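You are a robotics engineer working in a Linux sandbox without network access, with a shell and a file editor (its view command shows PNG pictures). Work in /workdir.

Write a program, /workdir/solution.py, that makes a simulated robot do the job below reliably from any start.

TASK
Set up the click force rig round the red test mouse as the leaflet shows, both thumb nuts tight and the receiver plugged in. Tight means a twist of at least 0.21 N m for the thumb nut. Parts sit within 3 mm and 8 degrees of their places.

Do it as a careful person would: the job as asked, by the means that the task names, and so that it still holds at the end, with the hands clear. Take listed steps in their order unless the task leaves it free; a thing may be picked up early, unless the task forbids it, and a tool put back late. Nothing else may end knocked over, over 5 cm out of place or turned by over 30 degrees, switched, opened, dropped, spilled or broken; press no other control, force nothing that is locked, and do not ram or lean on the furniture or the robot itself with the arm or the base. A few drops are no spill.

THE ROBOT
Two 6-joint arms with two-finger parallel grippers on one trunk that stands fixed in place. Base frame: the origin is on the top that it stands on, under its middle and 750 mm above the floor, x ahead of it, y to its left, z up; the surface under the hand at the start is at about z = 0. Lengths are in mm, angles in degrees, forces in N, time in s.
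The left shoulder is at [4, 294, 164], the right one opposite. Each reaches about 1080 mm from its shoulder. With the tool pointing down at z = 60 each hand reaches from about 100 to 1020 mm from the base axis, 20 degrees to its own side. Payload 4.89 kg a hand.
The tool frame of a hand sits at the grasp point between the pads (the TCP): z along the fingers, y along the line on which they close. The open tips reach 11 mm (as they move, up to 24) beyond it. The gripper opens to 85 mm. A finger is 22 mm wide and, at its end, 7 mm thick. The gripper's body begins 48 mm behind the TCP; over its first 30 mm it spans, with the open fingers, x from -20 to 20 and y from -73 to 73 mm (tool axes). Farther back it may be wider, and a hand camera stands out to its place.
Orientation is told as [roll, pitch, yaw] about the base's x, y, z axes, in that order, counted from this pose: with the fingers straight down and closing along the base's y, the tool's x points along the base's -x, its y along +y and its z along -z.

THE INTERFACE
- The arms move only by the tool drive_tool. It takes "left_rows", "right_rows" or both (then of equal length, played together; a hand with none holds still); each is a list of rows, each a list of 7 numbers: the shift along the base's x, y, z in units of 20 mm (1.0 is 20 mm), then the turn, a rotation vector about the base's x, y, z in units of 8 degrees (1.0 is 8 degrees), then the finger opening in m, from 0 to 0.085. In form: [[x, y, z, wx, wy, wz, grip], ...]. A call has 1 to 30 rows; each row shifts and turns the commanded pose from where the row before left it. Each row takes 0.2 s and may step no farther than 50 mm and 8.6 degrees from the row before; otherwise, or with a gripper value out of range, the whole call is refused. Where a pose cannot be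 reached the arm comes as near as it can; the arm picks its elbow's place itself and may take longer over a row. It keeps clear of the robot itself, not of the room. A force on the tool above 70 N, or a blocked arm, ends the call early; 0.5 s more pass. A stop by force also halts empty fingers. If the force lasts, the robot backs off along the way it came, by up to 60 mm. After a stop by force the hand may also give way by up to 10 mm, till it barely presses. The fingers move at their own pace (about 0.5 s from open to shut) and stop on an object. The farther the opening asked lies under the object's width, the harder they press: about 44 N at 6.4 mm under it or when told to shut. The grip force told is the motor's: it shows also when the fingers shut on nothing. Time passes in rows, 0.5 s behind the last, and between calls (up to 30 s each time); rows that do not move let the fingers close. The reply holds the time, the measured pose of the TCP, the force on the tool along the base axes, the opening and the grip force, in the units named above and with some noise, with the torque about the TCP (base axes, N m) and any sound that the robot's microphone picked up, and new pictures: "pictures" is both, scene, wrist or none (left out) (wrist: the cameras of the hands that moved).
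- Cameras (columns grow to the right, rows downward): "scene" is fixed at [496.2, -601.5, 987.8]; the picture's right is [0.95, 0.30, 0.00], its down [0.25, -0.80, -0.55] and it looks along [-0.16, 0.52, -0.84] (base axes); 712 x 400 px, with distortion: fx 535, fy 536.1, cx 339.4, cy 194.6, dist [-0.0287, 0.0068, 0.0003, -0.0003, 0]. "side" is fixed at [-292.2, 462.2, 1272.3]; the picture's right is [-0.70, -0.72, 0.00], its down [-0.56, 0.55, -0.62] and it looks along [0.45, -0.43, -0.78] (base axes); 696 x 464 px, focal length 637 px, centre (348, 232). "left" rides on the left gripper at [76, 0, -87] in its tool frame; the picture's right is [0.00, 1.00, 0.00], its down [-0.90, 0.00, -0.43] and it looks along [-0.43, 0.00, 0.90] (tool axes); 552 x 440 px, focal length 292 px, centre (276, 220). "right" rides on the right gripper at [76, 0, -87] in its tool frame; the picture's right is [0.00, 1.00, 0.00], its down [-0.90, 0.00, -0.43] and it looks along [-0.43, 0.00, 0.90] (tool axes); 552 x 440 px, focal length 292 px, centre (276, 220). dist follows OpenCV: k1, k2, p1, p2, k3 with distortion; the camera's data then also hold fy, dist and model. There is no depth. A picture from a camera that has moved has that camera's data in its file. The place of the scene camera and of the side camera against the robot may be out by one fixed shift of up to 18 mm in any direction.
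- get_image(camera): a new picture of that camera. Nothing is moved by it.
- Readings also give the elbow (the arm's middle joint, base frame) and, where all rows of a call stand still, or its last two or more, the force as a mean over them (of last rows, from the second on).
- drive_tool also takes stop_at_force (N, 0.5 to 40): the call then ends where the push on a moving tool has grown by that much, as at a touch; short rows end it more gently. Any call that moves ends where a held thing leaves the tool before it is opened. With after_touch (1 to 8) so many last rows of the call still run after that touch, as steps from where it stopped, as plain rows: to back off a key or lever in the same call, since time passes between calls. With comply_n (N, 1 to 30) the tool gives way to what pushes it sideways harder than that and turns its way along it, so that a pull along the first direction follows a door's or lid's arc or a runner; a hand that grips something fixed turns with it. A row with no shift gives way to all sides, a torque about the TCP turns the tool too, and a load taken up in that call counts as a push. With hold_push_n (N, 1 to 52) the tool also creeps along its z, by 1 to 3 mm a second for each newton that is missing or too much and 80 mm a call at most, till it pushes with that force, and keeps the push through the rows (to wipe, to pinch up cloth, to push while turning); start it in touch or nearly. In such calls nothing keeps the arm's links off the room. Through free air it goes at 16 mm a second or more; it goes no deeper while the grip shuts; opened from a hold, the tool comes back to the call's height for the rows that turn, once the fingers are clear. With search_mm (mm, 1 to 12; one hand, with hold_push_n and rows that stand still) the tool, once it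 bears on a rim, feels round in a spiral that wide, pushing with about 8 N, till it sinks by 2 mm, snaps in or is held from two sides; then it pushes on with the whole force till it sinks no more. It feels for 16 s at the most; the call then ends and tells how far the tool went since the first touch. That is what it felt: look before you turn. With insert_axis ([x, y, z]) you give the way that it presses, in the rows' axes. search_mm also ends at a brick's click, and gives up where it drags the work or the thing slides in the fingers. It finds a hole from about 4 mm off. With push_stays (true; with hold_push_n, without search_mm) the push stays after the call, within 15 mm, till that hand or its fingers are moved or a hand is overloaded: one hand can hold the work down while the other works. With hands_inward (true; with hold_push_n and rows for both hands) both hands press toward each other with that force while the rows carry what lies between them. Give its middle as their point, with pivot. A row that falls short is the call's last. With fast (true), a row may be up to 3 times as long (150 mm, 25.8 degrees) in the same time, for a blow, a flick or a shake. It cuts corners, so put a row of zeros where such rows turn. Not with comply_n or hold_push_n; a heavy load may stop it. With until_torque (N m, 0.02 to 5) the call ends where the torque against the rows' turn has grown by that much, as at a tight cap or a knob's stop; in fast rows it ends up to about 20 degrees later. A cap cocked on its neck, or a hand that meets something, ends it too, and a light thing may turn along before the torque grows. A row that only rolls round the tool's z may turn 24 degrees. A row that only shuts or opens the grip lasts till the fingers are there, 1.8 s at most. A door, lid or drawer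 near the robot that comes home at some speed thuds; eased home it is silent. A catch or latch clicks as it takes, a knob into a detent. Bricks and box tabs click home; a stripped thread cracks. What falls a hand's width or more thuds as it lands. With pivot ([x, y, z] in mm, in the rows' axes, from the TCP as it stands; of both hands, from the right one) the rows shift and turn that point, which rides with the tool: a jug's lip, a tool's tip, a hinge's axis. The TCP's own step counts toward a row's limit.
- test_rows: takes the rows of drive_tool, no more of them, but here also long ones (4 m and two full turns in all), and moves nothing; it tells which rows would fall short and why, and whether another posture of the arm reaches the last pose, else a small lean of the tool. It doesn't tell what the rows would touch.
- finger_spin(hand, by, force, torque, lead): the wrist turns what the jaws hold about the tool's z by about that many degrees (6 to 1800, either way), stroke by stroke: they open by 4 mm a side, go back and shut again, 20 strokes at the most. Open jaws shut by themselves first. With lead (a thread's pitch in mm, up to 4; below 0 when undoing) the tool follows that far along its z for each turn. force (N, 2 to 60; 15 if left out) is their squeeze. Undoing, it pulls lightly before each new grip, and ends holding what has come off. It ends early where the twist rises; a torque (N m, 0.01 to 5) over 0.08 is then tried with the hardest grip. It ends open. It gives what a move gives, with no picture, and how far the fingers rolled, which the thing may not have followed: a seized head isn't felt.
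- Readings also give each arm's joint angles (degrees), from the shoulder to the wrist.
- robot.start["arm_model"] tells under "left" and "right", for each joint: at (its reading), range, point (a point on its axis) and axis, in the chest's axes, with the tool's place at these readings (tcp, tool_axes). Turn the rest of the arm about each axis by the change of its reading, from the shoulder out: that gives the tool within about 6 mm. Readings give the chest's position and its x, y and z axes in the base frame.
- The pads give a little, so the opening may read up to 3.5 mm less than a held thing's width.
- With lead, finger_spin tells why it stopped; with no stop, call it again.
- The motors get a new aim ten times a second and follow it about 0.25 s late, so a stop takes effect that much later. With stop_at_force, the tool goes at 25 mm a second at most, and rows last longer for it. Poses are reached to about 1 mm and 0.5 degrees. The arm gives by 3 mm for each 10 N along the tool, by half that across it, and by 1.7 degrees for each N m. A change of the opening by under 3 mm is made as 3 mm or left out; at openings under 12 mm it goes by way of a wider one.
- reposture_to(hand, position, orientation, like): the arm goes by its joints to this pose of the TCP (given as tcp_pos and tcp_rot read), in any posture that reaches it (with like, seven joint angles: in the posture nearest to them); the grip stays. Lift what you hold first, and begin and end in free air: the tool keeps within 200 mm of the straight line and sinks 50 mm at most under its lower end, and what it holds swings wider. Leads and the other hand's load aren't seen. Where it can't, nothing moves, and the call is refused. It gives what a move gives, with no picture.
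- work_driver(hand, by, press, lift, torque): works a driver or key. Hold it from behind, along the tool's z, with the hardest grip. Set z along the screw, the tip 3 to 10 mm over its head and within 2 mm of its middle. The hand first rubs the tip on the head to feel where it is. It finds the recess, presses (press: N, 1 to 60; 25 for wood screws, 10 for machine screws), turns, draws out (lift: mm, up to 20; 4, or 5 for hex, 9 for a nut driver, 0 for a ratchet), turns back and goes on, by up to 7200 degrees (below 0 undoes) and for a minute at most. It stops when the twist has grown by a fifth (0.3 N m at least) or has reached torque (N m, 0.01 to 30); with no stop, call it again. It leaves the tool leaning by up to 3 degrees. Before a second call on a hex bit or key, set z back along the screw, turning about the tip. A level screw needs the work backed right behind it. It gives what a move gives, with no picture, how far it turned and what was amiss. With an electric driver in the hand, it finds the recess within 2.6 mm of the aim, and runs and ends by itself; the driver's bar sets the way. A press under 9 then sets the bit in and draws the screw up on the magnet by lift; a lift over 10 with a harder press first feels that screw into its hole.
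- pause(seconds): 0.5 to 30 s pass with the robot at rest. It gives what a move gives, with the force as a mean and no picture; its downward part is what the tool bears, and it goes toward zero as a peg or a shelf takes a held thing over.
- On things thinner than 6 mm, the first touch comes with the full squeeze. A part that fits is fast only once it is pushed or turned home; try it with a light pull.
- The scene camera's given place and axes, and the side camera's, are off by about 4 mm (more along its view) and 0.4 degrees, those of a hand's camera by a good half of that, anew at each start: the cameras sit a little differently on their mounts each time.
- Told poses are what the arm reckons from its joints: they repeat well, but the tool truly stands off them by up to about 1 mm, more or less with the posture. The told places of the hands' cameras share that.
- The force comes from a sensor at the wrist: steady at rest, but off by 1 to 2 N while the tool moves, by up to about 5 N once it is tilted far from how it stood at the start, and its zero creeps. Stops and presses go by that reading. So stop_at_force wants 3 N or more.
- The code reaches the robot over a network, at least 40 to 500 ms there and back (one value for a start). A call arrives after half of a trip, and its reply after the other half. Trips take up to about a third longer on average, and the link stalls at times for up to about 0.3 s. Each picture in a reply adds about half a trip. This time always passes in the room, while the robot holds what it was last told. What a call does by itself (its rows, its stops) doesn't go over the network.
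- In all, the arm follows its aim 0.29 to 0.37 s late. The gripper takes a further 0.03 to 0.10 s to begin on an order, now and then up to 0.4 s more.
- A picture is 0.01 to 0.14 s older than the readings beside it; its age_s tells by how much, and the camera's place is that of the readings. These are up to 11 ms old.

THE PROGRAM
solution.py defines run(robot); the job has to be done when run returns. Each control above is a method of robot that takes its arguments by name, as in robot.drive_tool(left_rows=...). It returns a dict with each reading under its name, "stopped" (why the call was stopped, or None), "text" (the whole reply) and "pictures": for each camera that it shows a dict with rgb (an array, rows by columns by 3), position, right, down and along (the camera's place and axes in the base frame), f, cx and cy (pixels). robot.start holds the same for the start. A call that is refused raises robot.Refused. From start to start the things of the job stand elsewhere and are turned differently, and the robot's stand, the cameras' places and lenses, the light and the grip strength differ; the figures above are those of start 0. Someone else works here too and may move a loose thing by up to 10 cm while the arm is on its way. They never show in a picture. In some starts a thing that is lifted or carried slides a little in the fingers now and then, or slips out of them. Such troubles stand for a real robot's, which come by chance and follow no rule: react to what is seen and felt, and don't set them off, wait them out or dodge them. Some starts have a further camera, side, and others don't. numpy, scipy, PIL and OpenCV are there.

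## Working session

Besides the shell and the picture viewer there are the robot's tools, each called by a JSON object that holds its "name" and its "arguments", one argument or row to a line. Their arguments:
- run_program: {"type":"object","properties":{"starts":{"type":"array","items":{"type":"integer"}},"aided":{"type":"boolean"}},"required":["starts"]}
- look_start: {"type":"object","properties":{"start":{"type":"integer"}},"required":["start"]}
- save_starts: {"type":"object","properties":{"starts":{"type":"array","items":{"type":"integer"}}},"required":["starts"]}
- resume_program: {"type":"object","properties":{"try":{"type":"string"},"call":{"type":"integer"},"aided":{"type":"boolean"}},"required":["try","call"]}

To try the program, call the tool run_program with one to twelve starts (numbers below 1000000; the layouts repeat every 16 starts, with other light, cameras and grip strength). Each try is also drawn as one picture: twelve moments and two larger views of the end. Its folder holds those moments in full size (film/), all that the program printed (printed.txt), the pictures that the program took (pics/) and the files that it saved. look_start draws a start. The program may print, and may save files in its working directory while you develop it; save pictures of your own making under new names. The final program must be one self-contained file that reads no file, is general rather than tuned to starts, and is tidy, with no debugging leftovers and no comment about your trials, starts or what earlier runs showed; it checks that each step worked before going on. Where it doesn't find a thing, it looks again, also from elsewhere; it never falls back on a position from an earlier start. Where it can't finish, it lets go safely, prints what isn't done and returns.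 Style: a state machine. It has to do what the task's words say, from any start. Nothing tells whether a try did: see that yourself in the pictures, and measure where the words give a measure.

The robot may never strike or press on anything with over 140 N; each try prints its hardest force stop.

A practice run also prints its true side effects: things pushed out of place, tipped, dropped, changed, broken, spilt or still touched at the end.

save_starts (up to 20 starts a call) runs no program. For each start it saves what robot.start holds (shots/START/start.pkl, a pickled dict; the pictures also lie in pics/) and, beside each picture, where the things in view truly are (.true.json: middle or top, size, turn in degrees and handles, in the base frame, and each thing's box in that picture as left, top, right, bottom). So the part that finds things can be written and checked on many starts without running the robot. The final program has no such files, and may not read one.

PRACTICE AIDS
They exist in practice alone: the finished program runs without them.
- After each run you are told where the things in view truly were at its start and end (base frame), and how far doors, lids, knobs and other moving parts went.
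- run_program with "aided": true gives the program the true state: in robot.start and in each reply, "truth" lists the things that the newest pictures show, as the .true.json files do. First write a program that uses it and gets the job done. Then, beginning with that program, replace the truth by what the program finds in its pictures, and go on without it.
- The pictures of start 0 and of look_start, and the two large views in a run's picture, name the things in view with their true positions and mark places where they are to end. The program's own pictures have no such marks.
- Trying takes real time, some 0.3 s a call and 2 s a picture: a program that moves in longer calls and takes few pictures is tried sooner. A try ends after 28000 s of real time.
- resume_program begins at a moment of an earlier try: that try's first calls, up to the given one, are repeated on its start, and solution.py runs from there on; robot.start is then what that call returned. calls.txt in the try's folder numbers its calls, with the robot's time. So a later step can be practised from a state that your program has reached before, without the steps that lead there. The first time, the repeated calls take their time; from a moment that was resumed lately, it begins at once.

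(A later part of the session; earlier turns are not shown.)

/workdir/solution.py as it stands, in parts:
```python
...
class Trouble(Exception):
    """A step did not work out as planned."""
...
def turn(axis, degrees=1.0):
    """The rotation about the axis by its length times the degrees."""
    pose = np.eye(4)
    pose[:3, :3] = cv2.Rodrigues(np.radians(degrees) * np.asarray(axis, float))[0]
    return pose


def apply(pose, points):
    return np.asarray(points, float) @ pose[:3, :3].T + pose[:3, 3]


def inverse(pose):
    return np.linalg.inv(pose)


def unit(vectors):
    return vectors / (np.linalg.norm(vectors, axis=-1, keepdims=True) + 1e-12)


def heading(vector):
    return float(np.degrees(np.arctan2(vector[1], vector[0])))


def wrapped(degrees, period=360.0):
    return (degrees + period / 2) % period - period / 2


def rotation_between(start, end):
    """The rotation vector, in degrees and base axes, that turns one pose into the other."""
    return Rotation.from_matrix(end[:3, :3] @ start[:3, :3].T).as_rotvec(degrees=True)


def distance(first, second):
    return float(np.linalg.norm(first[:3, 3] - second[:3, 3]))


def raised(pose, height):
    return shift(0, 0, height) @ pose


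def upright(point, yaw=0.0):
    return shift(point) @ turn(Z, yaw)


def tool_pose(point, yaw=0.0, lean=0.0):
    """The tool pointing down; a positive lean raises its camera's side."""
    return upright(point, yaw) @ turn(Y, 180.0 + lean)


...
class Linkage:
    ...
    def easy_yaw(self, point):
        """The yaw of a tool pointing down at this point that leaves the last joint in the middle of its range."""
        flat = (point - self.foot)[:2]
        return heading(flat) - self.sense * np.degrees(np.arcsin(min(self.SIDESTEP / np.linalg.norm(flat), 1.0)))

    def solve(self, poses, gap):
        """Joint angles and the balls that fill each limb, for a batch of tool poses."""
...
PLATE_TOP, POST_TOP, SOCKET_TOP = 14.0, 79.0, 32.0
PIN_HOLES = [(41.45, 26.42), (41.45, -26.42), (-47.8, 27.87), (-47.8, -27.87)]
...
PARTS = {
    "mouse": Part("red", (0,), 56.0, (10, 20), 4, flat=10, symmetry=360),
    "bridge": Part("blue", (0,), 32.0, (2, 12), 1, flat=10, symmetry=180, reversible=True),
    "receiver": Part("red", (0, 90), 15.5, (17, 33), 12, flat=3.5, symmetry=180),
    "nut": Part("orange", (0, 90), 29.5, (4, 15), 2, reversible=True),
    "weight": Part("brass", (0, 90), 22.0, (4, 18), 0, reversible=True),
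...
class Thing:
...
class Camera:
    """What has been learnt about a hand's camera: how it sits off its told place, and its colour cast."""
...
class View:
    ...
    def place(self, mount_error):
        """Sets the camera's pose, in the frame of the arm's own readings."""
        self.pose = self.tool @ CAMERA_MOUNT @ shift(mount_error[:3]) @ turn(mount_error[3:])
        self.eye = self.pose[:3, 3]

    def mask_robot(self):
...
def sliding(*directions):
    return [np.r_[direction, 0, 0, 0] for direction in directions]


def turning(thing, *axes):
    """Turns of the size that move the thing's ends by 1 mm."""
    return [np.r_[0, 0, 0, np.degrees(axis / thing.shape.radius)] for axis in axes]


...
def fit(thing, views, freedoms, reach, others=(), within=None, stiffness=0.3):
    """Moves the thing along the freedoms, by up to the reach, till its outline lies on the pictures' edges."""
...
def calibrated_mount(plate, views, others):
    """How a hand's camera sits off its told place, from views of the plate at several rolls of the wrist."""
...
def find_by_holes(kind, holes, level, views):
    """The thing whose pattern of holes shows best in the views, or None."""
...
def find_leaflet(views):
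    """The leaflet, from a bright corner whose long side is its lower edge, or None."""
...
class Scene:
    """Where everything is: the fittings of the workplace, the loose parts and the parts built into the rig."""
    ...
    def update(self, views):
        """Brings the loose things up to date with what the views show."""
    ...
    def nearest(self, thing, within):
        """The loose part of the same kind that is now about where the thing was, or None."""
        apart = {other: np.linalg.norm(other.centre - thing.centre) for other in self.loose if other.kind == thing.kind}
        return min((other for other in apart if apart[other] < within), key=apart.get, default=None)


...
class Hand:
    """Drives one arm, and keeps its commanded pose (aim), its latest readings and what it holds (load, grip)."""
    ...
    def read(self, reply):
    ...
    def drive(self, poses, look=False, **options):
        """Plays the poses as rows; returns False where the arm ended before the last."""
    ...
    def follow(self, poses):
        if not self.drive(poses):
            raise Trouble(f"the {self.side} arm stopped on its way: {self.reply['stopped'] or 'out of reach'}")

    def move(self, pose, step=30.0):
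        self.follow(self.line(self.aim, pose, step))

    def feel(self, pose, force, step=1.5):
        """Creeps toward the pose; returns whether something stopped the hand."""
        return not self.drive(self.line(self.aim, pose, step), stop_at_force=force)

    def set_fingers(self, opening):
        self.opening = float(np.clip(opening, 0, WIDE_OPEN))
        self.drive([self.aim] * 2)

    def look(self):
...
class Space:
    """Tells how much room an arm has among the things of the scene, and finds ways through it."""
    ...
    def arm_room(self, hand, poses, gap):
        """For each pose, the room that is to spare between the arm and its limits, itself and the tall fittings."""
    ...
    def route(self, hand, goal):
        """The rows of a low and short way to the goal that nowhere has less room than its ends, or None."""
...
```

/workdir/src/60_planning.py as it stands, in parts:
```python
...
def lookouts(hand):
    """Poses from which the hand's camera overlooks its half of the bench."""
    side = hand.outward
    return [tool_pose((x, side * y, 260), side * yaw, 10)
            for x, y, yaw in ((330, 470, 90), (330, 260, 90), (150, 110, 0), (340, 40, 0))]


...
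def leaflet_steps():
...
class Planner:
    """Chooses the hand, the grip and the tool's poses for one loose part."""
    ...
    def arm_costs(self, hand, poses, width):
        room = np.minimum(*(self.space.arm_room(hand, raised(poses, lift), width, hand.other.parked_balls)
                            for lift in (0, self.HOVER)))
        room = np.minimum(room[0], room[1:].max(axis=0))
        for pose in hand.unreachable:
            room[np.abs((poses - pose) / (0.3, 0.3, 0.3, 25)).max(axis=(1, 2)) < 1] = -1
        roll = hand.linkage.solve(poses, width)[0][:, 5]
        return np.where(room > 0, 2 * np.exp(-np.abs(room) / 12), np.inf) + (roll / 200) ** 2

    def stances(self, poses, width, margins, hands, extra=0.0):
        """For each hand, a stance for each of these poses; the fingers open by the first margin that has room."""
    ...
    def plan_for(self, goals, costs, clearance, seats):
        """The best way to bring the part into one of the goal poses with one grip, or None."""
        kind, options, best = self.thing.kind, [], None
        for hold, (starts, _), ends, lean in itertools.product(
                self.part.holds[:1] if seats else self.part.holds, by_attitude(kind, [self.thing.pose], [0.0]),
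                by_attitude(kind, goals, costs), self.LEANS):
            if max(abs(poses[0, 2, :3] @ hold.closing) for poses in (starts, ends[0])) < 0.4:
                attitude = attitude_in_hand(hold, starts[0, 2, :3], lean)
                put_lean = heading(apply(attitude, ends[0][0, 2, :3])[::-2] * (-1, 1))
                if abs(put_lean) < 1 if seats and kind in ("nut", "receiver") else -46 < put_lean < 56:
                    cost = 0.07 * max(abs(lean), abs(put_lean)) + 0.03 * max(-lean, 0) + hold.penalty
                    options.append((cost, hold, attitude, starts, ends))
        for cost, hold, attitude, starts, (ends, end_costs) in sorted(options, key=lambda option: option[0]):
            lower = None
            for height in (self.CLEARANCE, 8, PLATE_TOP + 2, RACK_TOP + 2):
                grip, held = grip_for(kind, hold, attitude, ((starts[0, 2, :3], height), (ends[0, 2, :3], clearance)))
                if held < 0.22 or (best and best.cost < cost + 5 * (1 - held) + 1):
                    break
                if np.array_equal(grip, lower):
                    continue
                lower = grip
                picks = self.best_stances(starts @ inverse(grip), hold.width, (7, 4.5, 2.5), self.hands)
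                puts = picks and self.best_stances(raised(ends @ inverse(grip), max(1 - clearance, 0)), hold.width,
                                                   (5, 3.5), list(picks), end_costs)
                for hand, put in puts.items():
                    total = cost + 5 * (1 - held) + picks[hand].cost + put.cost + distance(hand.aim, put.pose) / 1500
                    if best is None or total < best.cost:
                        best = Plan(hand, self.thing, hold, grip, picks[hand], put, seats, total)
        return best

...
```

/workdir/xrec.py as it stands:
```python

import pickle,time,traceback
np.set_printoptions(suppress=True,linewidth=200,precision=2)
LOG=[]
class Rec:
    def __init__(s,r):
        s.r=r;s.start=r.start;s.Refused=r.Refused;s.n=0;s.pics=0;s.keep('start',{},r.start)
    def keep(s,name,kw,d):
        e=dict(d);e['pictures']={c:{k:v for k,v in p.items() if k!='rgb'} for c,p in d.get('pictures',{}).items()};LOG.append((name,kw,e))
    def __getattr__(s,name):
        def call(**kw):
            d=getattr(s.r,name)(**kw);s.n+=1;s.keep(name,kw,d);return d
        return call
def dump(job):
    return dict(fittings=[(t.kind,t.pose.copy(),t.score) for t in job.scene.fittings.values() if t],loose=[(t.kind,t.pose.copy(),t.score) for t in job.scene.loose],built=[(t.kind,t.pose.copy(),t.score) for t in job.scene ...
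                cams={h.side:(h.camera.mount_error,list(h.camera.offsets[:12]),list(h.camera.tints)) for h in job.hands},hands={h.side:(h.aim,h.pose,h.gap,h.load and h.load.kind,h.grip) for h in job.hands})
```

View /workdir/start0/pics/000_scene.png

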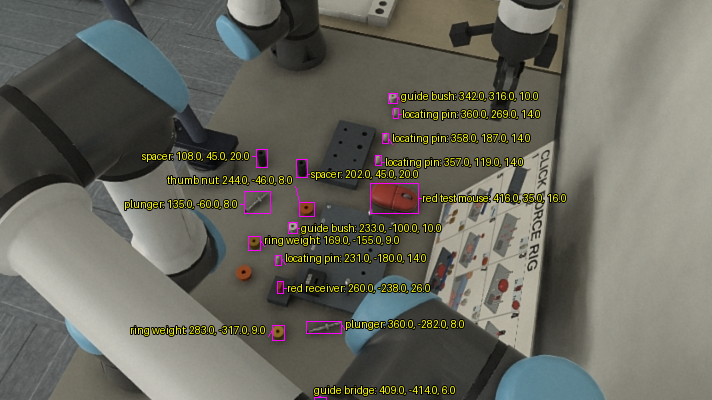

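```bash
cd /workdir && cat > src/70_job.py <<'EOF'
# ---------------------------------------------------------------------------- the job

def tool_for(hand, goal):
    """The tool pose, turned as little as may be, that brings the hand's load to the goal."""
    held, part = hand.aim @ hand.grip, PARTS[hand.load.kind]
    tilt = np.cross(held[:3, 2], goal[:3, 2])
    held = turn(unit(tilt), np.degrees(np.arctan2(np.linalg.norm(tilt), held[:3, 2] @ goal[:3, 2]))) @ held
    if part.symmetry:
        held = held @ turn(Z, wrapped(rotation_between(held, goal) @ goal[:3, 2], part.symmetry))
    held[:3, 3] = goal[:3, 3]
    return held @ inverse(hand.grip)


class Job:
    """A state machine: each state is a method that returns the next state, or None at the end."""
    PATIENCE = 9

    def __init__(self, robot):
        self.robot, self.scene, self.steps = robot, Scene(), leaflet_steps()
        self.hands = [Hand(robot, side) for side in ("left", "right")]
        self.hands[0].other, self.hands[1].other = self.hands[::-1]
        self.step, self.plan, self.hand = self.steps[0], None, self.hands[0]
        self.goal = None

    def run(self, state=None):
        state = state or self.survey
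        while state:
            note(self, state.__name__)  # DEV
            try:
                state = state()
            except (Trouble, self.robot.Refused) as trouble:
                print(f"{self.step.name}: {trouble}")
                note(self, 'TROUBLE', trouble)  # DEV
                self.step.failures += 1
                state = self.recover if self.step.failures < self.PATIENCE else None

    # ------------------------------------------------------------------------ moving and looking

    def go(self, hand, goal):
        """Moves the hand along a clear way; returns False where there is none."""
        if np.allclose(hand.aim, goal):
            return True
        poses = Space(self.scene).route(hand, goal)
        if poses:
            hand.follow(poses)
        return bool(poses)

    def reach(self, hand, goal, *later):
        """Like go, but first parks the other arm clear of the goal and of the later poses."""
        other = hand.other
        room = Space(self.scene).arm_room(hand, np.array([goal, *later]), hand.gap, other.parked_balls)[1:].min(axis=1)
        for index in np.argsort(-np.minimum(room, 30), kind="stable")[:np.count_nonzero(room > 0)]:
            parked = self.go(other, other.parks[index]) or (self.rest(hand) and self.go(other, other.parks[index]))
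            if parked and self.go(hand, goal):
                return True
        return False

    def look_from(self, hand, poses):
        return [hand.look() for pose in poses if self.go(hand, pose)]

    def rest(self, hand):
        return self.go(hand, hand.parks[0])

    def calibrate(self, hand):
        plate = self.scene.fittings["plate"]
        yaws = hand.linkage.easy_yaw(plate.centre) + np.array([-135, -45, 45, 135])
        views = self.look_from(hand, [upright(plate.pose[:3, 3], yaw) @ tool_pose((40, 0, height))
                                      for yaw, height in zip(yaws, (150, 120, 150, 120))])
        for _ in range(2):
            hand.camera.mount_error, pose, misfit = calibrated_mount(plate, views, [])
            plate.pose = upright(pose[:3, 3], heading(pose[:3, 0]))
            for view in views:
                view.mask_robot()
        note(self, 'calib', hand.side, len(views), hand.camera.mount_error, pose[:3, 3], round(misfit, 2))  # DEV
        return views

    def rig_in(self, view):
        """The rig's pose as this view has it: the arm's readings are off by a little, differently in each posture."""
        plate = self.scene.fittings["plate"]
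        loads = [hand.load for hand in self.hands if hand.load]
        found = fit(plate, [view], sliding(X, Y, Z) + turning(plate, Z), 1.5, self.scene.things + loads)
        note(self, ' rig', found.pose[:3, 3] - plate.pose[:3, 3], rotation_between(plate.pose, found.pose)[2], found.score, found.edges)  # DEV
        if found.score < 0.2:
            raise Trouble("the base plate does not show where it was")
        return found.pose

    # ------------------------------------------------------------------------ states

    def survey(self):
        for hand in self.hands:
            hand.move(raised(hand.aim, max(340 - hand.aim[2, 3], 0)))
        for hand in self.hands * 2:
            self.rest(hand)
        views = {}
        for hand in self.hands:
            self.rest(hand.other)
            views[hand] = self.look_from(hand, lookouts(hand))
        fittings, both = self.scene.fittings, sum(views.values(), [])
        fittings["plate"] = find_by_holes("plate", PIN_HOLES, PLATE_TOP, both)
        fittings["leaflet"] = find_leaflet(both)
        for hand in self.hands[::-1]:
            self.rest(hand.other)
            views[hand] += self.calibrate(hand)
            corner = apply(fittings["leaflet"].pose, (50, 280 * hand.outward, 240))
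            views[hand] += self.look_from(hand, [tool_pose(corner, 0, 10)])
            for view in views[hand]:
                view.place(hand.camera.mount_error)
                view.mask_robot()
        both = sum(views.values(), [])
        fittings["leaflet"] = find_leaflet(both)
        self.scene.update(both)
        note(self, ' '.join(f'{t.kind[:4]}{t.score:.2f}' for t in sorted(self.scene.things, key=lambda t: t.kind)))  # DEV
        return self.choose

    def choose(self):
        """Takes up the leaflet's next open step, and picks a part and a plan for it."""
        open_steps = [step for step in self.steps if step.part is None]
        if not open_steps:
            return self.finish
        self.step = open_steps[0]
        seat = self.scene.fittings["plate"].pose @ self.step.seat
        candidates = [thing for thing in self.scene.loose if thing.kind == self.step.kind]
        for thing in sorted(candidates, key=lambda thing: thing.failures / 4 - thing.score):
            self.plan = Planner(self.scene, self.hands, thing).plan(seat)
            if self.plan:
                return self.approach
        return self.search

    def search(self):
        self.step.failures += 3
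        if self.step.failures > self.PATIENCE:
            return None
        views = []
        for hand in self.hands:
            self.rest(hand.other)
            views += self.look_from(hand, lookouts(hand))
        self.scene.update(views)
        return self.choose

    def approach(self):
        """Brings the hand over the part, and makes sure from there that the plan still fits."""
        plan, hand = self.plan, self.plan.hand
        self.hand, hand.opening = hand, plan.pick.opening
        note(self, ' plan', hand.side, plan.thing.centre, plan.pick.pose[:3, 3], plan.grip[:3, 3], plan.seats, plan.cost, plan.pick.opening)  # DEV
        if not self.reach(hand, raised(plan.pick.pose, Planner.HOVER), plan.pick.pose, plan.put.pose):
            hand.unreachable.append(plan.pick.pose)
            raise Trouble("no clear way leads to the part")
        self.view = hand.look()
        self.scene.update([self.view])
        thing = self.scene.nearest(plan.thing, 15)
        if thing is None:
            raise Trouble("the part is no longer where it was seen")
        self.plan = Planner(self.scene, self.hands, thing).plan(self.scene.fittings["plate"].pose @ self.step.seat)
        if self.plan is None:
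            raise Trouble("there is no room to take the part")
        note(self, ' seen', thing.centre - plan.thing.centre, thing.score, thing.tilt)  # DEV
        if self.plan.hand is hand and np.linalg.norm(rotation_between(plan.pick.pose, self.plan.pick.pose)) < 20:
            return self.grasp
        self.step.failures += 0.5
        return self.approach

    def grasp(self):
        plan, hand = self.plan, self.hand
        thing, hand.opening = plan.thing, plan.pick.opening
        thing.failures += 1
        hand.move(raised(plan.pick.pose, Planner.HOVER - 12))
        if hand.feel(plan.pick.pose, 8, step=4):
            raise Trouble("the fingers met something on their way down")
        hand.set_fingers(plan.hold.width - 9)
        note(self, ' shut', hand.gap, plan.hold.width, hand.pose[:3, 3] - plan.pick.pose[:3, 3], hand.force, hand.reply[hand.side + '_finger_force'])  # DEV
        if not -4.5 < hand.gap - plan.hold.width < 2:
            raise Trouble("the fingers did not close on the part")
        view = hand.look()
        self.scene.loose.remove(thing)
        across = unit(np.cross(view.tool[:3, 1], Z))
        thing.pose = view.tool @ plan.grip
        thing.pose[2, 3] = (plan.pick.pose @ plan.grip)[2, 3]
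        found = fit(thing, [view], sliding(across, view.tool[:3, 1]), 2, self.scene.things)
        hand.load, hand.grip = thing, inverse(view.tool) @ found.pose
        note(self, ' grip', hand.grip[:3, 3] - plan.grip[:3, 3], found.score, found.edges)  # DEV
        f = fit(Thing(thing.kind, found.pose), [view], sliding(*view.tool[:3, :3].T) + turning(thing, view.tool[:3, 1]), 0, self.scene.things); g = inverse(view.tool) @ f.pose  # DEV
        note(self, ' free', g[:3, 3] - hand.grip[:3, 3], rotation_between(hand.grip, g), f.score)  # DEV
        hand.move(raised(hand.aim, Planner.HOVER), step=12)
        return self.carry

    def carry(self):
        plan, hand = self.plan, self.hand
        self.goal = plan.put.pose @ plan.grip
        height = max(self.step.depth + 18, 56 - self.goal[2, 3]) if plan.seats else Planner.HOVER
        if not self.reach(hand, raised(plan.put.pose, height), plan.put.pose):
            raise Trouble("no clear way leads to the part's place")
        return self.align if plan.seats else self.set_down

    def align(self):
        hand, step = self.hand, self.step
        hand.move(tool_for(hand, raised(self.goal, step.depth + 16)))
        view = hand.look()
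        rig = self.rig_in(view)
        self.goal = rig @ step.seat
        f = fit(hand.load, [view], sliding(unit(np.cross(view.tool[:3, 1], Z)), view.tool[:3, 1]), 2); g = inverse(view.tool) @ f.pose  # DEV
        note(self, ' held', g[:3, 3] - hand.grip[:3, 3], f.score, hand.gap)  # DEV
        f = fit(hand.load, [view], sliding(*view.tool[:3, :3].T) + turning(hand.load, view.tool[:3, 1]), 0); g = inverse(view.tool) @ f.pose  # DEV
        note(self, ' free', g[:3, 3] - hand.grip[:3, 3], rotation_between(hand.grip, g), f.score)  # DEV
        if step.guide:
            guide = Thing(step.guide.kind, rig @ step.guide.seat)
            others = [thing for thing in self.scene.things if thing is not step.guide.part] + [hand.load]
            found = fit(guide, [view], sliding(X, Y), 2.5, others, within=(raised(self.goal, step.depth)[:3, 3], 25))
            note(self, ' guide', found.pose[:3, 3] - guide.pose[:3, 3], found.score, found.edges)  # DEV
            self.goal = found.pose @ inverse(guide.pose) @ self.goal
        return self.insert

    def insert(self):
        hand, step = self.hand, self.step
        home = tool_for(hand, self.goal)
        hand.move(raised(home, step.depth + 4))
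        note(self, ' over', hand.pose[:3, 3] - hand.aim[:3, 3], rotation_between(hand.aim, hand.pose))  # DEV
        touched = hand.feel(raised(home, step.depth - 5), 5, 1.0) or hand.feel(raised(home, 3.5), 7, 3.0) or hand.feel(raised(home, -3), 4, 0.7)
        note(self, ' down', touched, hand.pose[:3, 3] - home[:3, 3], hand.force)  # DEV
        if step.kind == "nut":
            return self.tighten
        if hand.pose[2, 3] - home[2, 3] > 2.5 or step.kind == "receiver":
            hand.drive([hand.aim] * 4, hold_push_n=28 if step.kind == "receiver" else 8, search_mm=3)
            hand.aim = hand.pose
            note(self, ' search', hand.pose[:3, 3] - home[:3, 3], hand.force, said(hand))  # DEV
            if hand.pose[2, 3] - home[2, 3] > 2.5:
                raise Trouble("the part does not go home")
        return self.release

    def tighten(self):
        hand = self.hand
        for _ in range(5):
            hand.read(self.robot.finger_spin(hand=hand.side, by=720, force=20, torque=0.3, lead=1.25))
            hand.aim, hand.opening = hand.pose, hand.gap
            note(self, ' spin', hand.pose[:3, 3], hand.gap, hand.force, hand.torque, said(hand))  # DEV
            hand.look()  # DEV
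            if 'twist' in said(hand):
                break
        return self.release

    def set_down(self):
        hand = self.hand
        home = tool_for(hand, self.goal)
        hand.feel(raised(home, 6), 6, 4) or hand.feel(raised(home, -2), 3.5, 0.7)
        note(self, ' down', hand.pose[:3, 3] - home[:3, 3], hand.force)  # DEV
        return self.release

    def release(self):
        hand, plan = self.hand, self.plan
        thing, hand.load = hand.load, None
        hand.set_fingers(plan.put.opening)
        hand.move(raised(hand.aim, Planner.HOVER), step=12)
        view = hand.look()
        if not plan.seats:
            thing.pose = self.goal
            self.scene.loose.append(thing)
            self.scene.update([view])
            return self.choose
        thing.pose = self.rig_in(view) @ self.step.seat
        found = fit(thing, [view], sliding(Z, view.tool[:3, 1]), 5, self.scene.things)
        note(self, ' check', found.pose[:3, 3] - thing.pose[:3, 3], found.score, found.edges)  # DEV
        thing.pose = self.scene.fittings["plate"].pose @ self.step.seat
        self.step.part = thing
        self.scene.built.append(thing)
        return self.choose

    def recover(self):
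        hand = self.hand
        if hand.load and hand.gap > self.plan.hold.width - 5:
            hand.move(raised(hand.aim, 30))
            return self.carry
        hand.load = None
        if self.plan:
            hand.set_fingers(self.plan.pick.opening)
        hand.move(raised(hand.aim, Planner.HOVER))
        self.scene.update([hand.look()])
        return self.choose

    def finish(self):
        for hand in self.hands:
            self.rest(hand)


EOF
cat >> xrec.py <<'EOF'
NOTES=open('notes.txt','w');SNAP={}
def said(hand):
    t=hand.reply['text'];return (str(hand.reply['stopped'] or '')+' | '+' '.join(l for l in t.split('\n') if not l.startswith(('left_','right_','clock','chest'))))[:500]
def note(job,*a):
    if a[0]=='choose':SNAP[job.robot.n]=dict(dump(job),done=[s.part is not None for s in job.steps])
    print(job.robot.n,*([job.step.name] if a[0]=='approach' else []),*[round(float(x),2) if isinstance(x,(float,np.floating)) else x for x in a],file=NOTES,flush=True)
def restore(job,D):
    job.scene.fittings={k:Thing(k,p,s) for k,p,s in D['fittings']};job.scene.loose=[Thing(*t) for t in D['loose']];job.scene.built=[Thing(*t) for t in D['built']]
    for h in job.hands:h.camera=Camera(*D['cams'][h.side]);h.opening=h.gap
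    for s,t in zip([s for s,d in zip(job.steps,D['done']) if d],job.scene.built):s.part=t
RESUME=None
def run(robot):
    if RESUME and 'arm_model' not in robot.start:robot.start['arm_model']=pickle.load(open('/workdir/shots/0/start.pkl','rb'))['arm_model']
    job=Job(Rec(robot));t=time.time()
    try:
        if RESUME:
            restore(job,pickle.load(open(f'/workdir/runs/{RESUME[0]}/snap.pkl','rb'))[RESUME[1]]);job.survey=job.choose
        job.run()
    except Exception:traceback.print_exc()
    print('done',sum(s.part is not None for s in job.steps),'real',round(time.time()-t),'cpu',round(time.process_time()))
    pickle.dump(dump(job),open('scene.pkl','wb'));pickle.dump(LOG,open('log.pkl','wb'));pickle.dump(SNAP,open('snap.pkl','wb'))
EOF
python - <<'EOF'
import re
s=open('/workdir/src/60_planning.py').read()
s=s.replace("""        roll = hand.linkage.solve(poses, width)[0][:, 5]
        return np.where(room > 0, 2 * np.exp(-np.abs(room) / 12), np.inf) + (roll / 200) ** 2
""","""        roll = hand.linkage.solve(poses, width)[0][:, 5]
        change = np.minimum(np.abs(poses - hand.aim)[:, :3, :3].max(axis=(1, 2)), 0.3)
        return np.where(room > 0, 2 * np.exp(-np.abs(room) / 12), np.inf) + (roll / 200) ** 2 + change
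""").replace("distance(hand.aim, put.pose) / 1500","distance(hand.aim, picks[hand].pose) / 800")
open('/workdir/src/60_planning.py','w').write(s)
EOF
cat > build.sh <<'EOF'
cd /workdir; cat src/*.py xrec.py > solution.py; [ -n "$1" ] && echo "RESUME=('$1',$2)" >> solution.py; [ -n "$3" ] && cat $3 >> solution.py; python -m py_compile solution.py
EOF
sh build.sh
```

```text
(no output)
```

{"name": "run_program", "arguments": {
  "starts": [2],
  "aided": true
}}

```text
start 2: the program ran to its end; ended at 904 s after 378 calls; force stops 0; side effects: none; picture: runs/009_start2/film.png
truly, at the start (base frame, mm): locating pin middle [49.0, 215.0, 14.0], turned -43.0 degrees; locating pin middle [398.0, 358.0, 14.0], turned -57.0 degrees; locating pin middle [98.0, 129.0, 14.0], turned -65.0 degrees; locating pin middle [323.0, 255.0, 14.0], turned 157.0 degrees; red test mouse middle [412.0, 187.0, 16.0], turned 2.0 degrees; guide bridge middle [506.0, -399.0, 6.0], turned 67.0 degrees; spacer middle [427.0, -1.0, 20.0], turned -135.0 degrees; guide bush middle [218.0, 107.0, 10.0], turned 19.0 degrees; plunger middle [157.0, 62.0, 8.0], turned -164.0 degrees; ring weight middle [320.0, -201.0, 9.0], turned 108.0 degrees; spacer middle [307.0, 93.0, 20.0], turned -117.0 degrees; guide bush middle [235.0, 361.0, 10.0], turned -173.0 degrees; plunger middle [523.0, 277.0, 8.0], turned -66.0 degrees; ring weight middle [145.0, -9.0, 9.0], turned 11.0 degrees; red receiver middle [193.0, -165.0, 26.0], turned -74.0 degrees; thumb nut middle [184.0, -339.0, 8.0], turned -76.0 degrees
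truly, at the end (base frame, mm): locating pin middle [262.0, -59.0, 19.0], turned -37.0 degrees; locating pin middle [351.0, -3.0, 19.0], turned -72.0 degrees; locating pin middle [262.0, -2.0, 19.0], turned -65.0 degrees; locating pin middle [352.0, -58.0, 20.0], turned 118.0 degrees; red test mouse middle [306.0, -33.0, 30.0], turned -92.0 degrees; guide bridge middle [335.0, -30.0, 60.0], turned 90.0 degrees; spacer middle [335.0, 48.0, 34.0], turned -135.0 degrees; guide bush middle [335.0, -15.0, 66.0], turned 22.0 degrees; plunger middle [333.0, -42.0, 71.0], turned 171.0 degrees; ring weight middle [333.0, -16.0, 89.0], turned 155.0 degrees; spacer middle [336.0, -108.0, 34.0], turned -114.0 degrees; guide bush middle [334.0, -43.0, 67.0], turned 158.0 degrees; plunger middle [334.0, -15.0, 70.0], turned 70.0 degrees; ring weight middle [339.0, -74.0, 76.0], turned 36.0 degrees; red receiver middle [272.0, -108.0, 37.0], turned -89.0 degrees; thumb nut middle [312.0, -134.0, 22.0], turned -21.0 degrees
thumb nut 2: the fingers did not close on the part
done 17 real 822 cpu 57
```

```bash
cd /workdir && grep -v -E "^[0-9]+ (choose|grasp|carry|align|insert|release)$" runs/009_start2/notes.txt | cut -c1-420 | sed 's/  */ /g'
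```

```text
0 survey
29 calib right 4 [ 2.9 -0.28 -1.64 -0.04 -0.37 -0.03] [309.61 -30.61 0. ] 0.13
40 calib left 4 [ 1.74 0.68 -0.7 -0.11 -0.07 -0.03] [310.17 -30.31 0. ] 0.1
42 brid0.80 bush0.84 bush0.79 hold0.84 leaf0.82 mast1.00 mous0.78 nut0.77 nut0.69 pin0.86 pin0.81 pin0.61 pin0.60 plat0.74 plun0.73 plun0.55 rack0.66 rece0.66 spac0.93 spac0.92 weig0.79 weig0.78
42 locating pin 1 approach
42 plan left [398.2 356.96 14.25] [398.2 356.96 36. ] [ 0. 0. 36.] True 1.44 26.0
44 seen [0.04 0.9 0. ] 0.9 0.0
47 shut 12.0 12 [-1.04 0.15 0.3 ] [-0.08 0.17 0.29] 23.1
48 grip [-0.67 0.31 0.41] 0.47 40
48 free [-2.01 -0.07 2.53] [-0. -3.13 0. ] 0.54
52 rig [-0.25 0.55 0.22] 0.11 0.72 364
52 held [ 0.12 -1.35 -0. ] 0.39 12.0
52 free [ 1.06 -0.59 -0.65] [-0. 3.76 -0. ] 0.43
53 over [-0.58 1.26 0.17] [-0.24 -0.14 -0.05]
56 down True [ 0.02 0.16 -0.73] [ 0.6 -0.4 0.5]
59 rig [-0.02 0.4 0.24] 0.05 0.66 448
59 check [ 0.02 0.07 -0.67] 0.96 38
59 locating pin 2 approach
59 plan left [323.55 254.75 14.25] [323.55 254.75 36. ] [ 0. 0. 36.] True 1.42 26.0
61 seen [ 0.06 -0.01 0. ] 0.86 0.0
64 shut 12.0 12 [-0.21 0.86 0.4 ] [-0.24 -0.11 0.11] 22.4
65 grip [-0.34 0.06 0.37] 0.42 39
65 free [ 1.19 0.08 -1.36] [-0. 3.13 -0. ] 0.45
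69 rig [0.08 0.34 0.04] -0.03 0.72 381
69 held [-0.26 -1.85 -0. ] 0.29 12.0
69 free [-1.93 -0.25 1.5 ] [ 0. -5.38 0. ] 0.32
70 over [-0.29 0.62 0.19] [ 0.4 0.11 -0.25]
73 down True [-0.29 0.12 -0.51] [ 0.6 -0.5 0.7]
76 rig [0.13 0.33 0.14] 0.01 0.66 391
76 check [-0.15 -0.08 -0.7 ] 0.93 37
76 locating pin 3 approach
76 plan left [ 97.52 127.11 14.25] [ 97.52 127.11 36. ] [ 0. 0. 36.] True 1.33 26.0
78 seen [0.31 1.28 0. ] 0.88 0.0
81 shut 12.0 12 [-0.43 -0.39 0.6 ] [-0.48 -0.09 0.22] 21.1
82 grip [ 0.37 -1.56 0.54] 0.39 49
82 free [ 1.77 -0.15 -0.94] [-0. 5.45 -0. ] 0.42
86 rig [ 0.58 0.56 -0.26] 0.14 0.59 253
86 held [-2.5 -0.72 0. ] 0.34 12.0
86 free [ 2.35 -0.35 -0.8 ] [-0. 7.96 0. ] 0.4
87 over [-0.7 -0.43 1.62] [-0.1 0.17 -0.15]
88 down True [-1.1 -0.73 7.22] [-0.8 -0.5 0. ]
89 search [-2.1 -1.63 -0.28] [-2.34 0.68 6.68] stopped in row 4 (left hand): it sank and bears again, or is held from two sides; the commanded pose is now the measured one | left joints allow a turn about the tool's z of: [160.0, -180.0] the left tool went since the first touch: [-0.8, -0.8, -0.1] stopped in row 4 (left hand): it sank and bears again, or is held from two sides; the commanded pose is now the measu
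92 rig [ 0.97 0.61 -0.46] 0.21 0.4 219
92 check [-0.75 -0.44 -0.15] 0.93 37
92 locating pin 4 approach
92 plan right [ 49.62 214.4 14.25] [ 49.62 214.4 36. ] [ 0. 0. 36.] True 2.63 26.0
96 seen [-0.19 -0.49 0. ] 0.9 0.0
99 shut 12.0 12 [-1.23 -0.61 2.3 ] [-0.21 0.04 0.96] 26.4
100 grip [-1.54 0.6 2.39] 0.45 40
100 free [-1.15 0.55 0.77] [-0. -3.18 -0. ] 0.5
107 rig [-0.36 0.06 -0.88] -0.22 0.61 386
107 held [0.01 0.61 0. ] 0.47 12.0
107 free [0.58 0.6 0.54] [-0. 3.99 0. ] 0.48
108 over [-2.31 -0.28 1.19] [-0.19 0.05 -0.05]
109 down True [-1.41 0.32 8.29] [ 2.6 -0.1 1.1]
110 search [-0.61 0.82 0.29] [ 1.95 -1.25 4.71] stopped in row 4 (right hand): it sank and bears again, or is held from two sides; the commanded pose is now the measured one | right joints allow a turn about the tool's z of: [200.0, -140.0] the right tool went since the first touch: [0.5, 0.4, -7.5] stopped in row 4 (right hand): it sank and bears again, or is held from two sides; the commanded pose is now the me
113 rig [-0.36 0.18 -0.38] -0.21 0.52 359
113 check [-0.25 0.07 -0.1 ] 0.93 37
113 receiver approach
113 plan right [ 192.17 -165.52 25.75] [ 192.17 -165.52 49. ] [ 0. 0. 40.] True 1.1 29.5
115 seen [ 0.08 -0.16 0. ] 0.8 0.0
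118 shut 15.9 15.5 [-0.04 0.57 0.4 ] [ 0.12 -0.17 0.34] 27.2
119 grip [-0.56 -0.08 0.69] 0.56 46
119 free [-1.35 -0.11 0.36] [-0. -4.76 -0. ] 0.84
123 rig [-0.2 -0.2 -0.68] -0.18 0.64 280
123 held [ 0.11 -0.28 0. ] 0.66 15.9
123 free [-1.93 -0.27 3.37] [ 0. -0.9 -0. ] 0.79
124 over [-0.93 0.35 -0. ] [-0.3 0. 0.13]
125 down True [-0.03 0.45 9.1 ] [0.6 0.5 1.2]
126 search [0.27 0.65 0.4 ] [-1.02 -0.97 11.49] stopped in row 4 (right hand): it sank and bears again, or is held from two sides; the commanded pose is now the measured one | right joints allow a turn about the tool's z of: [140.0, -210.0] the right tool went since the first touch: [0.2, 0.0, -7.8] heard: snap stopped in row 4 (right hand): it sank and bears again, or is held from two sides; the commanded pose is n
129 rig [-0.42 -0.18 -0.7 ] -0.25 0.55 378
129 check [-0. 0.19 -0.58] 0.86 50
129 mouse approach
129 plan right [412.67 186.74 16. ] [412.67 186.74 28.5 ] [ 0. 0. 28.5] True 0.82 70.0
131 seen [-0.66 -0.59 0. ] 0.69 0.0
134 shut 56.1 56 [-0.32 -0.05 -0.4 ] [-0.11 0.06 0.72] 24.2
135 grip [-0.51 0.08 -0.36] 0.65 148
135 free [-0.48 -0.01 0.84] [ 0. -1.33 -0. ] 0.69
139 rig [ 0.1 -0.11 -0.31] -0.23 0.54 280
139 held [ 0.06 -0.03 0. ] 0.65 56.1
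139 free [-0.44 -0.09 0.92] [ 0. -1.58 -0. ] 0.71
140 over [-0.16 0.2 0.16] [-0. 0.2 0.38]
143 down True [ 0.44 -0. 0.26] [ 0.3 -0.8 0.9]
146 rig [-0.25 -0.09 -0.08] -0.23 0.54 344
146 check [ 0. -0.01 -0.78] 0.76 151
146 spacer 1 approach
146 plan right [426.62 -1.21 20. ] [426.62 -1.21 46. ] [ 0. 0. 46.] True 0.88 34.0
148 seen [-0.17 -0.27 0. ] 0.9 0.0
151 shut 20.1 20 [-0.14 0.59 0.4 ] [ 0.18 -0.14 0.55] 25.3
152 grip [-0.29 0.02 0.31] 0.86 85
152 free [-0.57 -0.04 0.87] [-0. 0.16 -0. ] 0.85
156 rig [-0.48 -0.38 0.1 ] -0.18 0.61 318
156 held [ 0.06 -0.02 0. ] 0.91 20.1
156 free [-0.49 -0.05 0.84] [-0. 0.21 -0. ] 0.91
157 over [-0.67 0.37 0.09] [-0.2 -0.1 -0.35]
160 down True [-0.47 0.97 0.09] [0.3 0.2 1. ]
163 rig [-0.48 0.13 0.16] -0.17 0.57 280
163 check [ 0. 0.23 -1.08] 0.85 76
163 spacer 2 approach
163 plan right [306.55 93. 20. ] [306.55 93. 46. ] [ 0. 0. 46.] True 0.88 34.0
165 seen [ 0.21 -0.76 0. ] 0.75 0.0
168 shut 18.9 20 [ 0.54 -0.14 0.6 ] [ 0.13 -0.25 0.58] 30.0
169 grip [0.71 0.01 0.54] 0.84 78
169 free [-0.32 0.01 0.28] [-0. -0.22 -0. ] 0.85
173 rig [ 0.11 0.18 -0.47] -0.25 0.54 359
173 held [ 0.01 -0.01 0. ] 0.92 18.9
173 free [-0.25 -0.01 0.18] [ 0. -0.24 -0. ] 0.93
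174 over [ 0.68 -0.47 0.62] [ 0.4 -0.1 0.05]
176 down True [ 0.18 -0.27 52.42] [ 0.1 -0.2 0.8]
177 search [-0.12 -0.47 0.42] [-0.31 -0.16 4.16] stopped in row 4 (right hand): it sank and bears again, or is held from two sides; the commanded pose is now the measured one | right joints allow a turn about the tool's z of: [140.0, -200.0] the right tool went since the first touch: [-0.7, -0.4, -51.8] stopped in row 4 (right hand): it sank and bears again, or is held from two sides; the commanded pose is now the
180 rig [ 0.18 0.03 -0.57] -0.34 0.58 330
180 check [ 0. -0.39 0.34] 0.78 78
180 bridge approach
180 plan right [ 505.31 -400. 6. ] [ 505.31 -400. 26.5 ] [ 0. 0. 26.5] True 2.2 46.0
182 seen [0.42 0.44 0. ] 0.88 0.0
185 shut 32.1 32 [-0.83 -0.24 0.5 ] [ 0.11 -0.13 0.74] 27.4
186 grip [-0.66 0.11 0.26] 0.8 238
186 free [-0.48 -0.04 0.69] [ 0. -0.83 0. ] 0.89
190 rig [0.41 0.11 0.27] -0.45 0.57 256
190 held [-0.16 0.05 0. ] 0.73 32.1
190 free [-0.54 0. 0.77] [-0. -0.74 0. ] 0.83
191 over [-0.69 -0.66 1.27] [-0. 0. 0.]
194 down True [-1.29 -0.26 0.27] [ 0.1 -0.3 -0.9]
197 rig [-0.41 0.4 -0.49] -0.34 0.55 343
197 check [-0.38 0. -0.64] 0.79 224
197 thumb nut 1 approach
197 plan right [ 53.2 -111.66 7.5 ] [ 53.2 -111.66 27.5 ] [ 0. 0. 27.5] True 1.12 43.5
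199 seen [ 0.76 -0.29 0. ] 0.7 0.0
202 shut 30.0 29.5 [ 0.85 0.25 -0.4 ] [ 0.12 -0.18 0.64] 23.7
203 grip [ 0.14 0.09 -0.65] 0.56 91
203 free [-5.69 -0.41 5.88] [ 0. -2.85 -0. ] 0.71
207 rig [-0.08 -0.5 0.84] -0.03 0.48 155
207 held [-0.01 0.03 -0. ] 0.56 30.0
207 free [-5.55 -0.3 5.68] [ 0. -3.05 0. ] 0.73
208 over [ 0.64 -0.13 -1.09] [-0.2 0.1 0.05]
209 down True [ 0.24 0.17 11.41] [-0.2 0.5 1. ]
209 tighten
210 spin [335.1 47.4 103. ] 44.7 [ 0. -0.07 0.36] [ 0.07 -0.02 -0.01] | fingers rolled: 720.0 strokes: 5
212 spin [334.6 47.3 100.2] 42.9 [ 0.05 -0.09 0.44] [0.01 0.02 0. ] | fingers rolled: 720.0 strokes: 5
214 spin [334.6 48.2 98.2] 42.0 [ 0.12 -0.19 0.55] [0.06 0.01 0. ] | fingers rolled: 720.0 strokes: 5
216 spin [334.5 47.6 97.1] 42.0 [ 0.19 -0.05 0.37] [-0.01 0.01 -0.02] the twist at the wrist rose to the torque asked for | fingers rolled: 261.0 strokes: 4 stopped: the twist at the wrist rose to the torque asked for
220 rig [-0.2 -0.49 1.06] 0.0 0.38 156
220 check [-0.25 0.15 -1.47] 0.66 97
220 thumb nut 2 approach
220 plan right [ 184.01 -338.31 7.5 ] [ 187.07 -333. 27.3 ] [-11.08 0. 25.69] False 4.28 43.5
222 seen [-0.91 -1.16 0. ] 0.93 0.0
225 shut 20.7 29.5 [ 0.64 -0.54 -0.3 ] [-0.37 2.53 2.65] 0.1
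225 TROUBLE the fingers did not close on the part
225 recover
228 thumb nut 2 approach
228 plan left [ 238.74 -384.5 7.5 ] [ 238.74 -384.5 27.5 ] [ 0. 0. 27.5] True 2.6 43.5
232 seen [1.3 0.46 0. ] 0.71 0.0
235 shut 30.0 29.5 [-3.44 -0.66 -0. ] [-0.11 0.22 0.37] 23.5
236 grip [1.93 0.44 0.19] 0.58 91
236 free [-4.56 -0.31 4.61] [-0. -4.19 -0. ] 0.7
243 rig [1.19 0.54 1.27] -0.15 0.6 216
243 held [ 0.1 0.1 -0. ] 0.6 30.0
243 free [-4.78 -0.3 5.04] [-0. -4.1 0. ] 0.74
244 over [-3.58 0.28 0.94] [-0.21 0.24 0.15]
245 down True [-3.68 0.18 11.44] [-0.1 -0.3 0.3]
245 tighten
246 spin [ 331.2 -108.3 103.2] 0.0 [-0.25 -0.13 0.17] [ 0.04 -0.04 0.01] the grip shut on nothing | fingers rolled: 60.0 strokes: 1 stopped: the grip shut on nothing
248 spin [ 331.2 -108.3 103.2] 0.0 [-0.22 -0.16 0.14] [-0.01 -0.06 0.01] the jaws are shut, and hold nothing | fingers rolled: 0.0 strokes: 0 stopped: the jaws are shut, and hold nothing
250 spin [ 331.2 -108.3 103.2] 0.0 [-0.25 -0.2 0.17] [ 0.03 -0.05 0.01] the jaws are shut, and hold nothing | fingers rolled: 0.0 strokes: 0 stopped: the jaws are shut, and hold nothing
252 spin [ 331.2 -108.3 103.2] 0.0 [-0.29 -0.19 0.17] [ 0.04 -0.08 0.01] the jaws are shut, and hold nothing | fingers rolled: 0.0 strokes: 0 stopped: the jaws are shut, and hold nothing
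254 spin [ 331.2 -108.3 103.2] 0.0 [-0.31 -0.23 0.18] [-0.03 -0.07 0.01] the jaws are shut, and hold nothing | fingers rolled: 0.0 strokes: 0 stopped: the jaws are shut, and hold nothing
258 rig [-0.1 -0.01 -0.39] -0.01 0.49 337
258 check [ 0. 2.06 -2.62] 0.13 64
258 guide bush 1 approach
258 plan left [218.11 106.79 10. ] [218.11 106.79 36. ] [ 0. 0. 36.] True 1.96 33.0
260 seen [0.24 0.31 0. ] 0.95 0.0
263 shut 18.9 19 [ 0.15 -0.2 0.8 ] [-0.45 -0.21 1. ] 23.4
264 grip [0.25 0.24 0.71] 0.7 69
264 free [-0.61 0. 0.88] [ 0. -0.01 0. ] 0.71
268 rig [0.36 0.05 0.78] 0.1 0.54 254
268 held [ 0.04 0. -0. ] 0.8 18.9
268 free [-0.13 -0.01 0.41] [ 0. 0.48 -0. ] 0.81
268 guide [-0.34 0.43 0. ] 0.92 40
269 over [-0.1 -0.53 0.61] [ 0.03 -0.1 0.05]
272 down False [ 0.3 -0.73 -1.89] [-0.2 -0.1 2.1]
275 rig [0.16 0.06 0.81] 0.07 0.51 275
275 check [-0.23 -0.06 -0.83] 0.93 64
275 guide bush 2 approach
275 plan right [235.45 360.17 10. ] [235.45 360.17 36. ] [ 0. 0. 36.] True 3.47 33.0
279 seen [-0.12 -0.01 0. ] 0.97 0.0
282 shut 17.7 19 [ 0.37 -1.47 1.8 ] [ 0.16 -0.04 0.42] 20.8
283 grip [-1.88 0.04 1.87] 0.66 63
283 free [-0.61 -0.03 1.18] [0. 0.67 0. ] 0.67
290 rig [-0.11 0.43 0.19] -0.37 0.51 265
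290 held [ 0.05 -0.04 -0. ] 0.8 17.7
290 free [-0.23 -0.05 0.58] [-0. 0.49 0. ] 0.8
290 guide [-0.77 -0.78 0. ] 0.92 34
291 over [-0.15 -1.81 -0.46] [0.1 0.1 0.25]
292 down True [ 0.75 -1.81 9.04] [0.1 0.3 1.3]
293 search [ 1.05 0.59 -4.06] [-1.45 0.78 7.08] stopped in row 4 (right hand): it sank and bears again, or is held from two sides; the commanded pose is now the measured one | right joints allow a turn about the tool's z of: [220.0, -120.0] the right tool went since the first touch: [0.2, 2.3, -12.9] stopped in row 4 (right hand): it sank and bears again, or is held from two sides; the commanded pose is now the m
296 rig [-0.02 0.33 0.04] -0.45 0.5 259
296 check [-0. -0. -1.26] 0.97 61
296 plunger 1 approach
296 plan right [156.88 60.98 7.86] [150.26 82.71 33.34] [56.76 0. 31.05] False 1.3 20.0
298 seen [ 0.08 -0.25 0. ] 0.78 80.7
301 shut 6.0 6 [0.06 0.44 0.46] [0.14 0.28 0.95] 28.6
302 grip [-0.04 -0.06 0.51] 0.78 131
302 free [-0.55 -0.06 0.93] [-0. 0.85 -0. ] 0.82
304 set_down
306 down [ 1.13 -0.15 -1.04] [0.4 0.3 0.9]
309 plunger 1 approach
309 plan left [523.65 276.52 7.86] [491.56 263.53 27.51] [35.27 0. 64.09] True 6.34 20.0
312 seen [0.67 0.76 0. ] 0.73 80.7
315 shut 6.0 6 [-0.27 0.75 0.79] [ 1.78 0.2 -0.68] 28.0
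316 grip [-0.96 0.33 0.68] 0.78 108
316 free [ 0.2 0. -0.31] [-0. 0.18 0. ] 0.79
320 rig [-0.1 0.02 0.41] 0.2 0.62 168
320 held [-0.11 -0. 0.09] 0.82 6.0
320 free [ 0.14 0. -0.19] [ 0. 0.5 -0. ] 0.84
320 guide [-0.79 0.27 0. ] 0.9 63
321 over [-0.28 0.64 0.94] [-0.02 0.13 -0.21]
324 down True [ 0.02 0.34 -0.96] [ 1. -0.2 -1. ]
327 rig [ 0.03 -0.14 0.68] 0.09 0.64 177
327 check [ 0.93 1.61 -0.81] 0.55 69
327 plunger 2 approach
327 plan right [ 371.09 -309.73 7.86] [ 400.92 -327.3 27.51] [35.27 0. 64.09] True 5.85 20.0
330 seen [-0.55 0.11 0. ] 0.81 80.7
333 shut 6.0 6 [-1.29 -0.12 0.39] [-0.95 0.64 2.12] 28.8
334 grip [-1.7 0.52 0.09] 0.79 114
334 free [ 0.03 -0.01 0.37] [0. 0.82 0. ] 0.8
338 rig [-0.63 0.62 -0.16] -0.21 0.69 154
338 held [ 0.06 -0.37 -0.05] 0.64 6.0
338 free [ 0.29 -0.36 -0.61] [0. 0.01 0. ] 0.65
338 guide [ 0.56 -1.2 0. ] 0.92 63
339 over [-1.5 0.03 0.23] [ 0.1 -0.15 0.03]
340 down True [-1.3 -0.37 34.23] [-0.1 -1.8 0.8]
341 search [-1. 14.93 0.03] [-0.59 -5.02 3.43] stopped in row 4 (right hand): it sank and bears again, or is held from two sides; the commanded pose is now the measured one | right joints allow a turn about the tool's z of: [240.0, -110.0] the right tool went since the first touch: [0.0, 4.5, -20.4] stopped in row 4 (right hand): it sank and bears again, or is held from two sides; the commanded pose is now the m
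344 rig [-0.55 0.3 -0.31] -0.28 0.57 152
344 check [-0.29 0. -1.24] 0.65 65
344 weight 1 approach
344 plan right [ 320.05 -200.17 9. ] [ 320.05 -200.17 27. ] [ 0. 0. 27.] True 1.1 36.0
346 seen [ 0.04 -0.54 0. ] 0.82 0.0
349 shut 21.9 22 [-0.08 0.6 0.4 ] [0.1 0.18 0.84] 24.0
350 grip [0.21 0.02 0.3 ] 0.88 73
350 free [-0.47 0. 0.4 ] [ 0. -1.01 -0. ] 0.89
354 rig [-0.19 0.17 0.07] -0.36 0.33 202
354 held [ 0.04 -0.03 0. ] 0.89 21.9
354 free [-0.55 -0.02 0.63] [ 0. -0.72 -0. ] 0.9
354 guide [0. 0. 0.] 0.0 0
355 over [-0.68 0.51 0.83] [-0.19 -0.12 -0.05]
356 down True [-0.18 0.81 24.23] [ 0.1 -0.2 1.7]
357 search [ 0.52 1.61 -3.57] [ 0.36 -0.47 6.63] stopped in row 4 (right hand): it sank and bears again, or is held from two sides; the commanded pose is now the measured one | right joints allow a turn about the tool's z of: [190.0, -150.0] the right tool went since the first touch: [0.3, 0.5, -27.5] stopped in row 4 (right hand): it sank and bears again, or is held from two sides; the commanded pose is now the m
360 rig [-0.37 -0.24 0.17] -0.27 0.34 230
360 check [ 3.43 -1.88 2.24] 0.32 81
360 weight 2 approach
360 plan right [145.21 -9.78 9. ] [144.39 -10.61 27.88] [-8.35 0. 26.63] True 2.09 36.0
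362 seen [-0.17 -0.36 0. ] 0.79 0.0
365 shut 21.6 22 [ 0.48 -0.24 -0.28] [-0.01 1.11 1.49] 29.4
366 grip [ 0.05 -0.02 -0.1 ] 0.78 77
366 free [-0.14 0.03 -0.06] [ 0. -0.86 -0. ] 0.79
370 rig [ 0.01 -0.32 -0.78] -0.33 0.46 247
370 held [0. 0.15 0. ] 0.7 21.6
370 free [-0.32 0.13 0.17] [-0. -0.77 0. ] 0.7
370 guide [0. 0. 0.] 0.0 0
371 over [0.41 0.27 0.01] [-0. 0. -0.05]
374 down True [ 1.11 -0.43 2.01] [ 1.4 -0.4 0.8]
377 rig [ 0.03 -0.36 -0.4 ] -0.3 0.48 253
377 check [-2.16 0.58 -3.12] 0.32 68
377 finish
```

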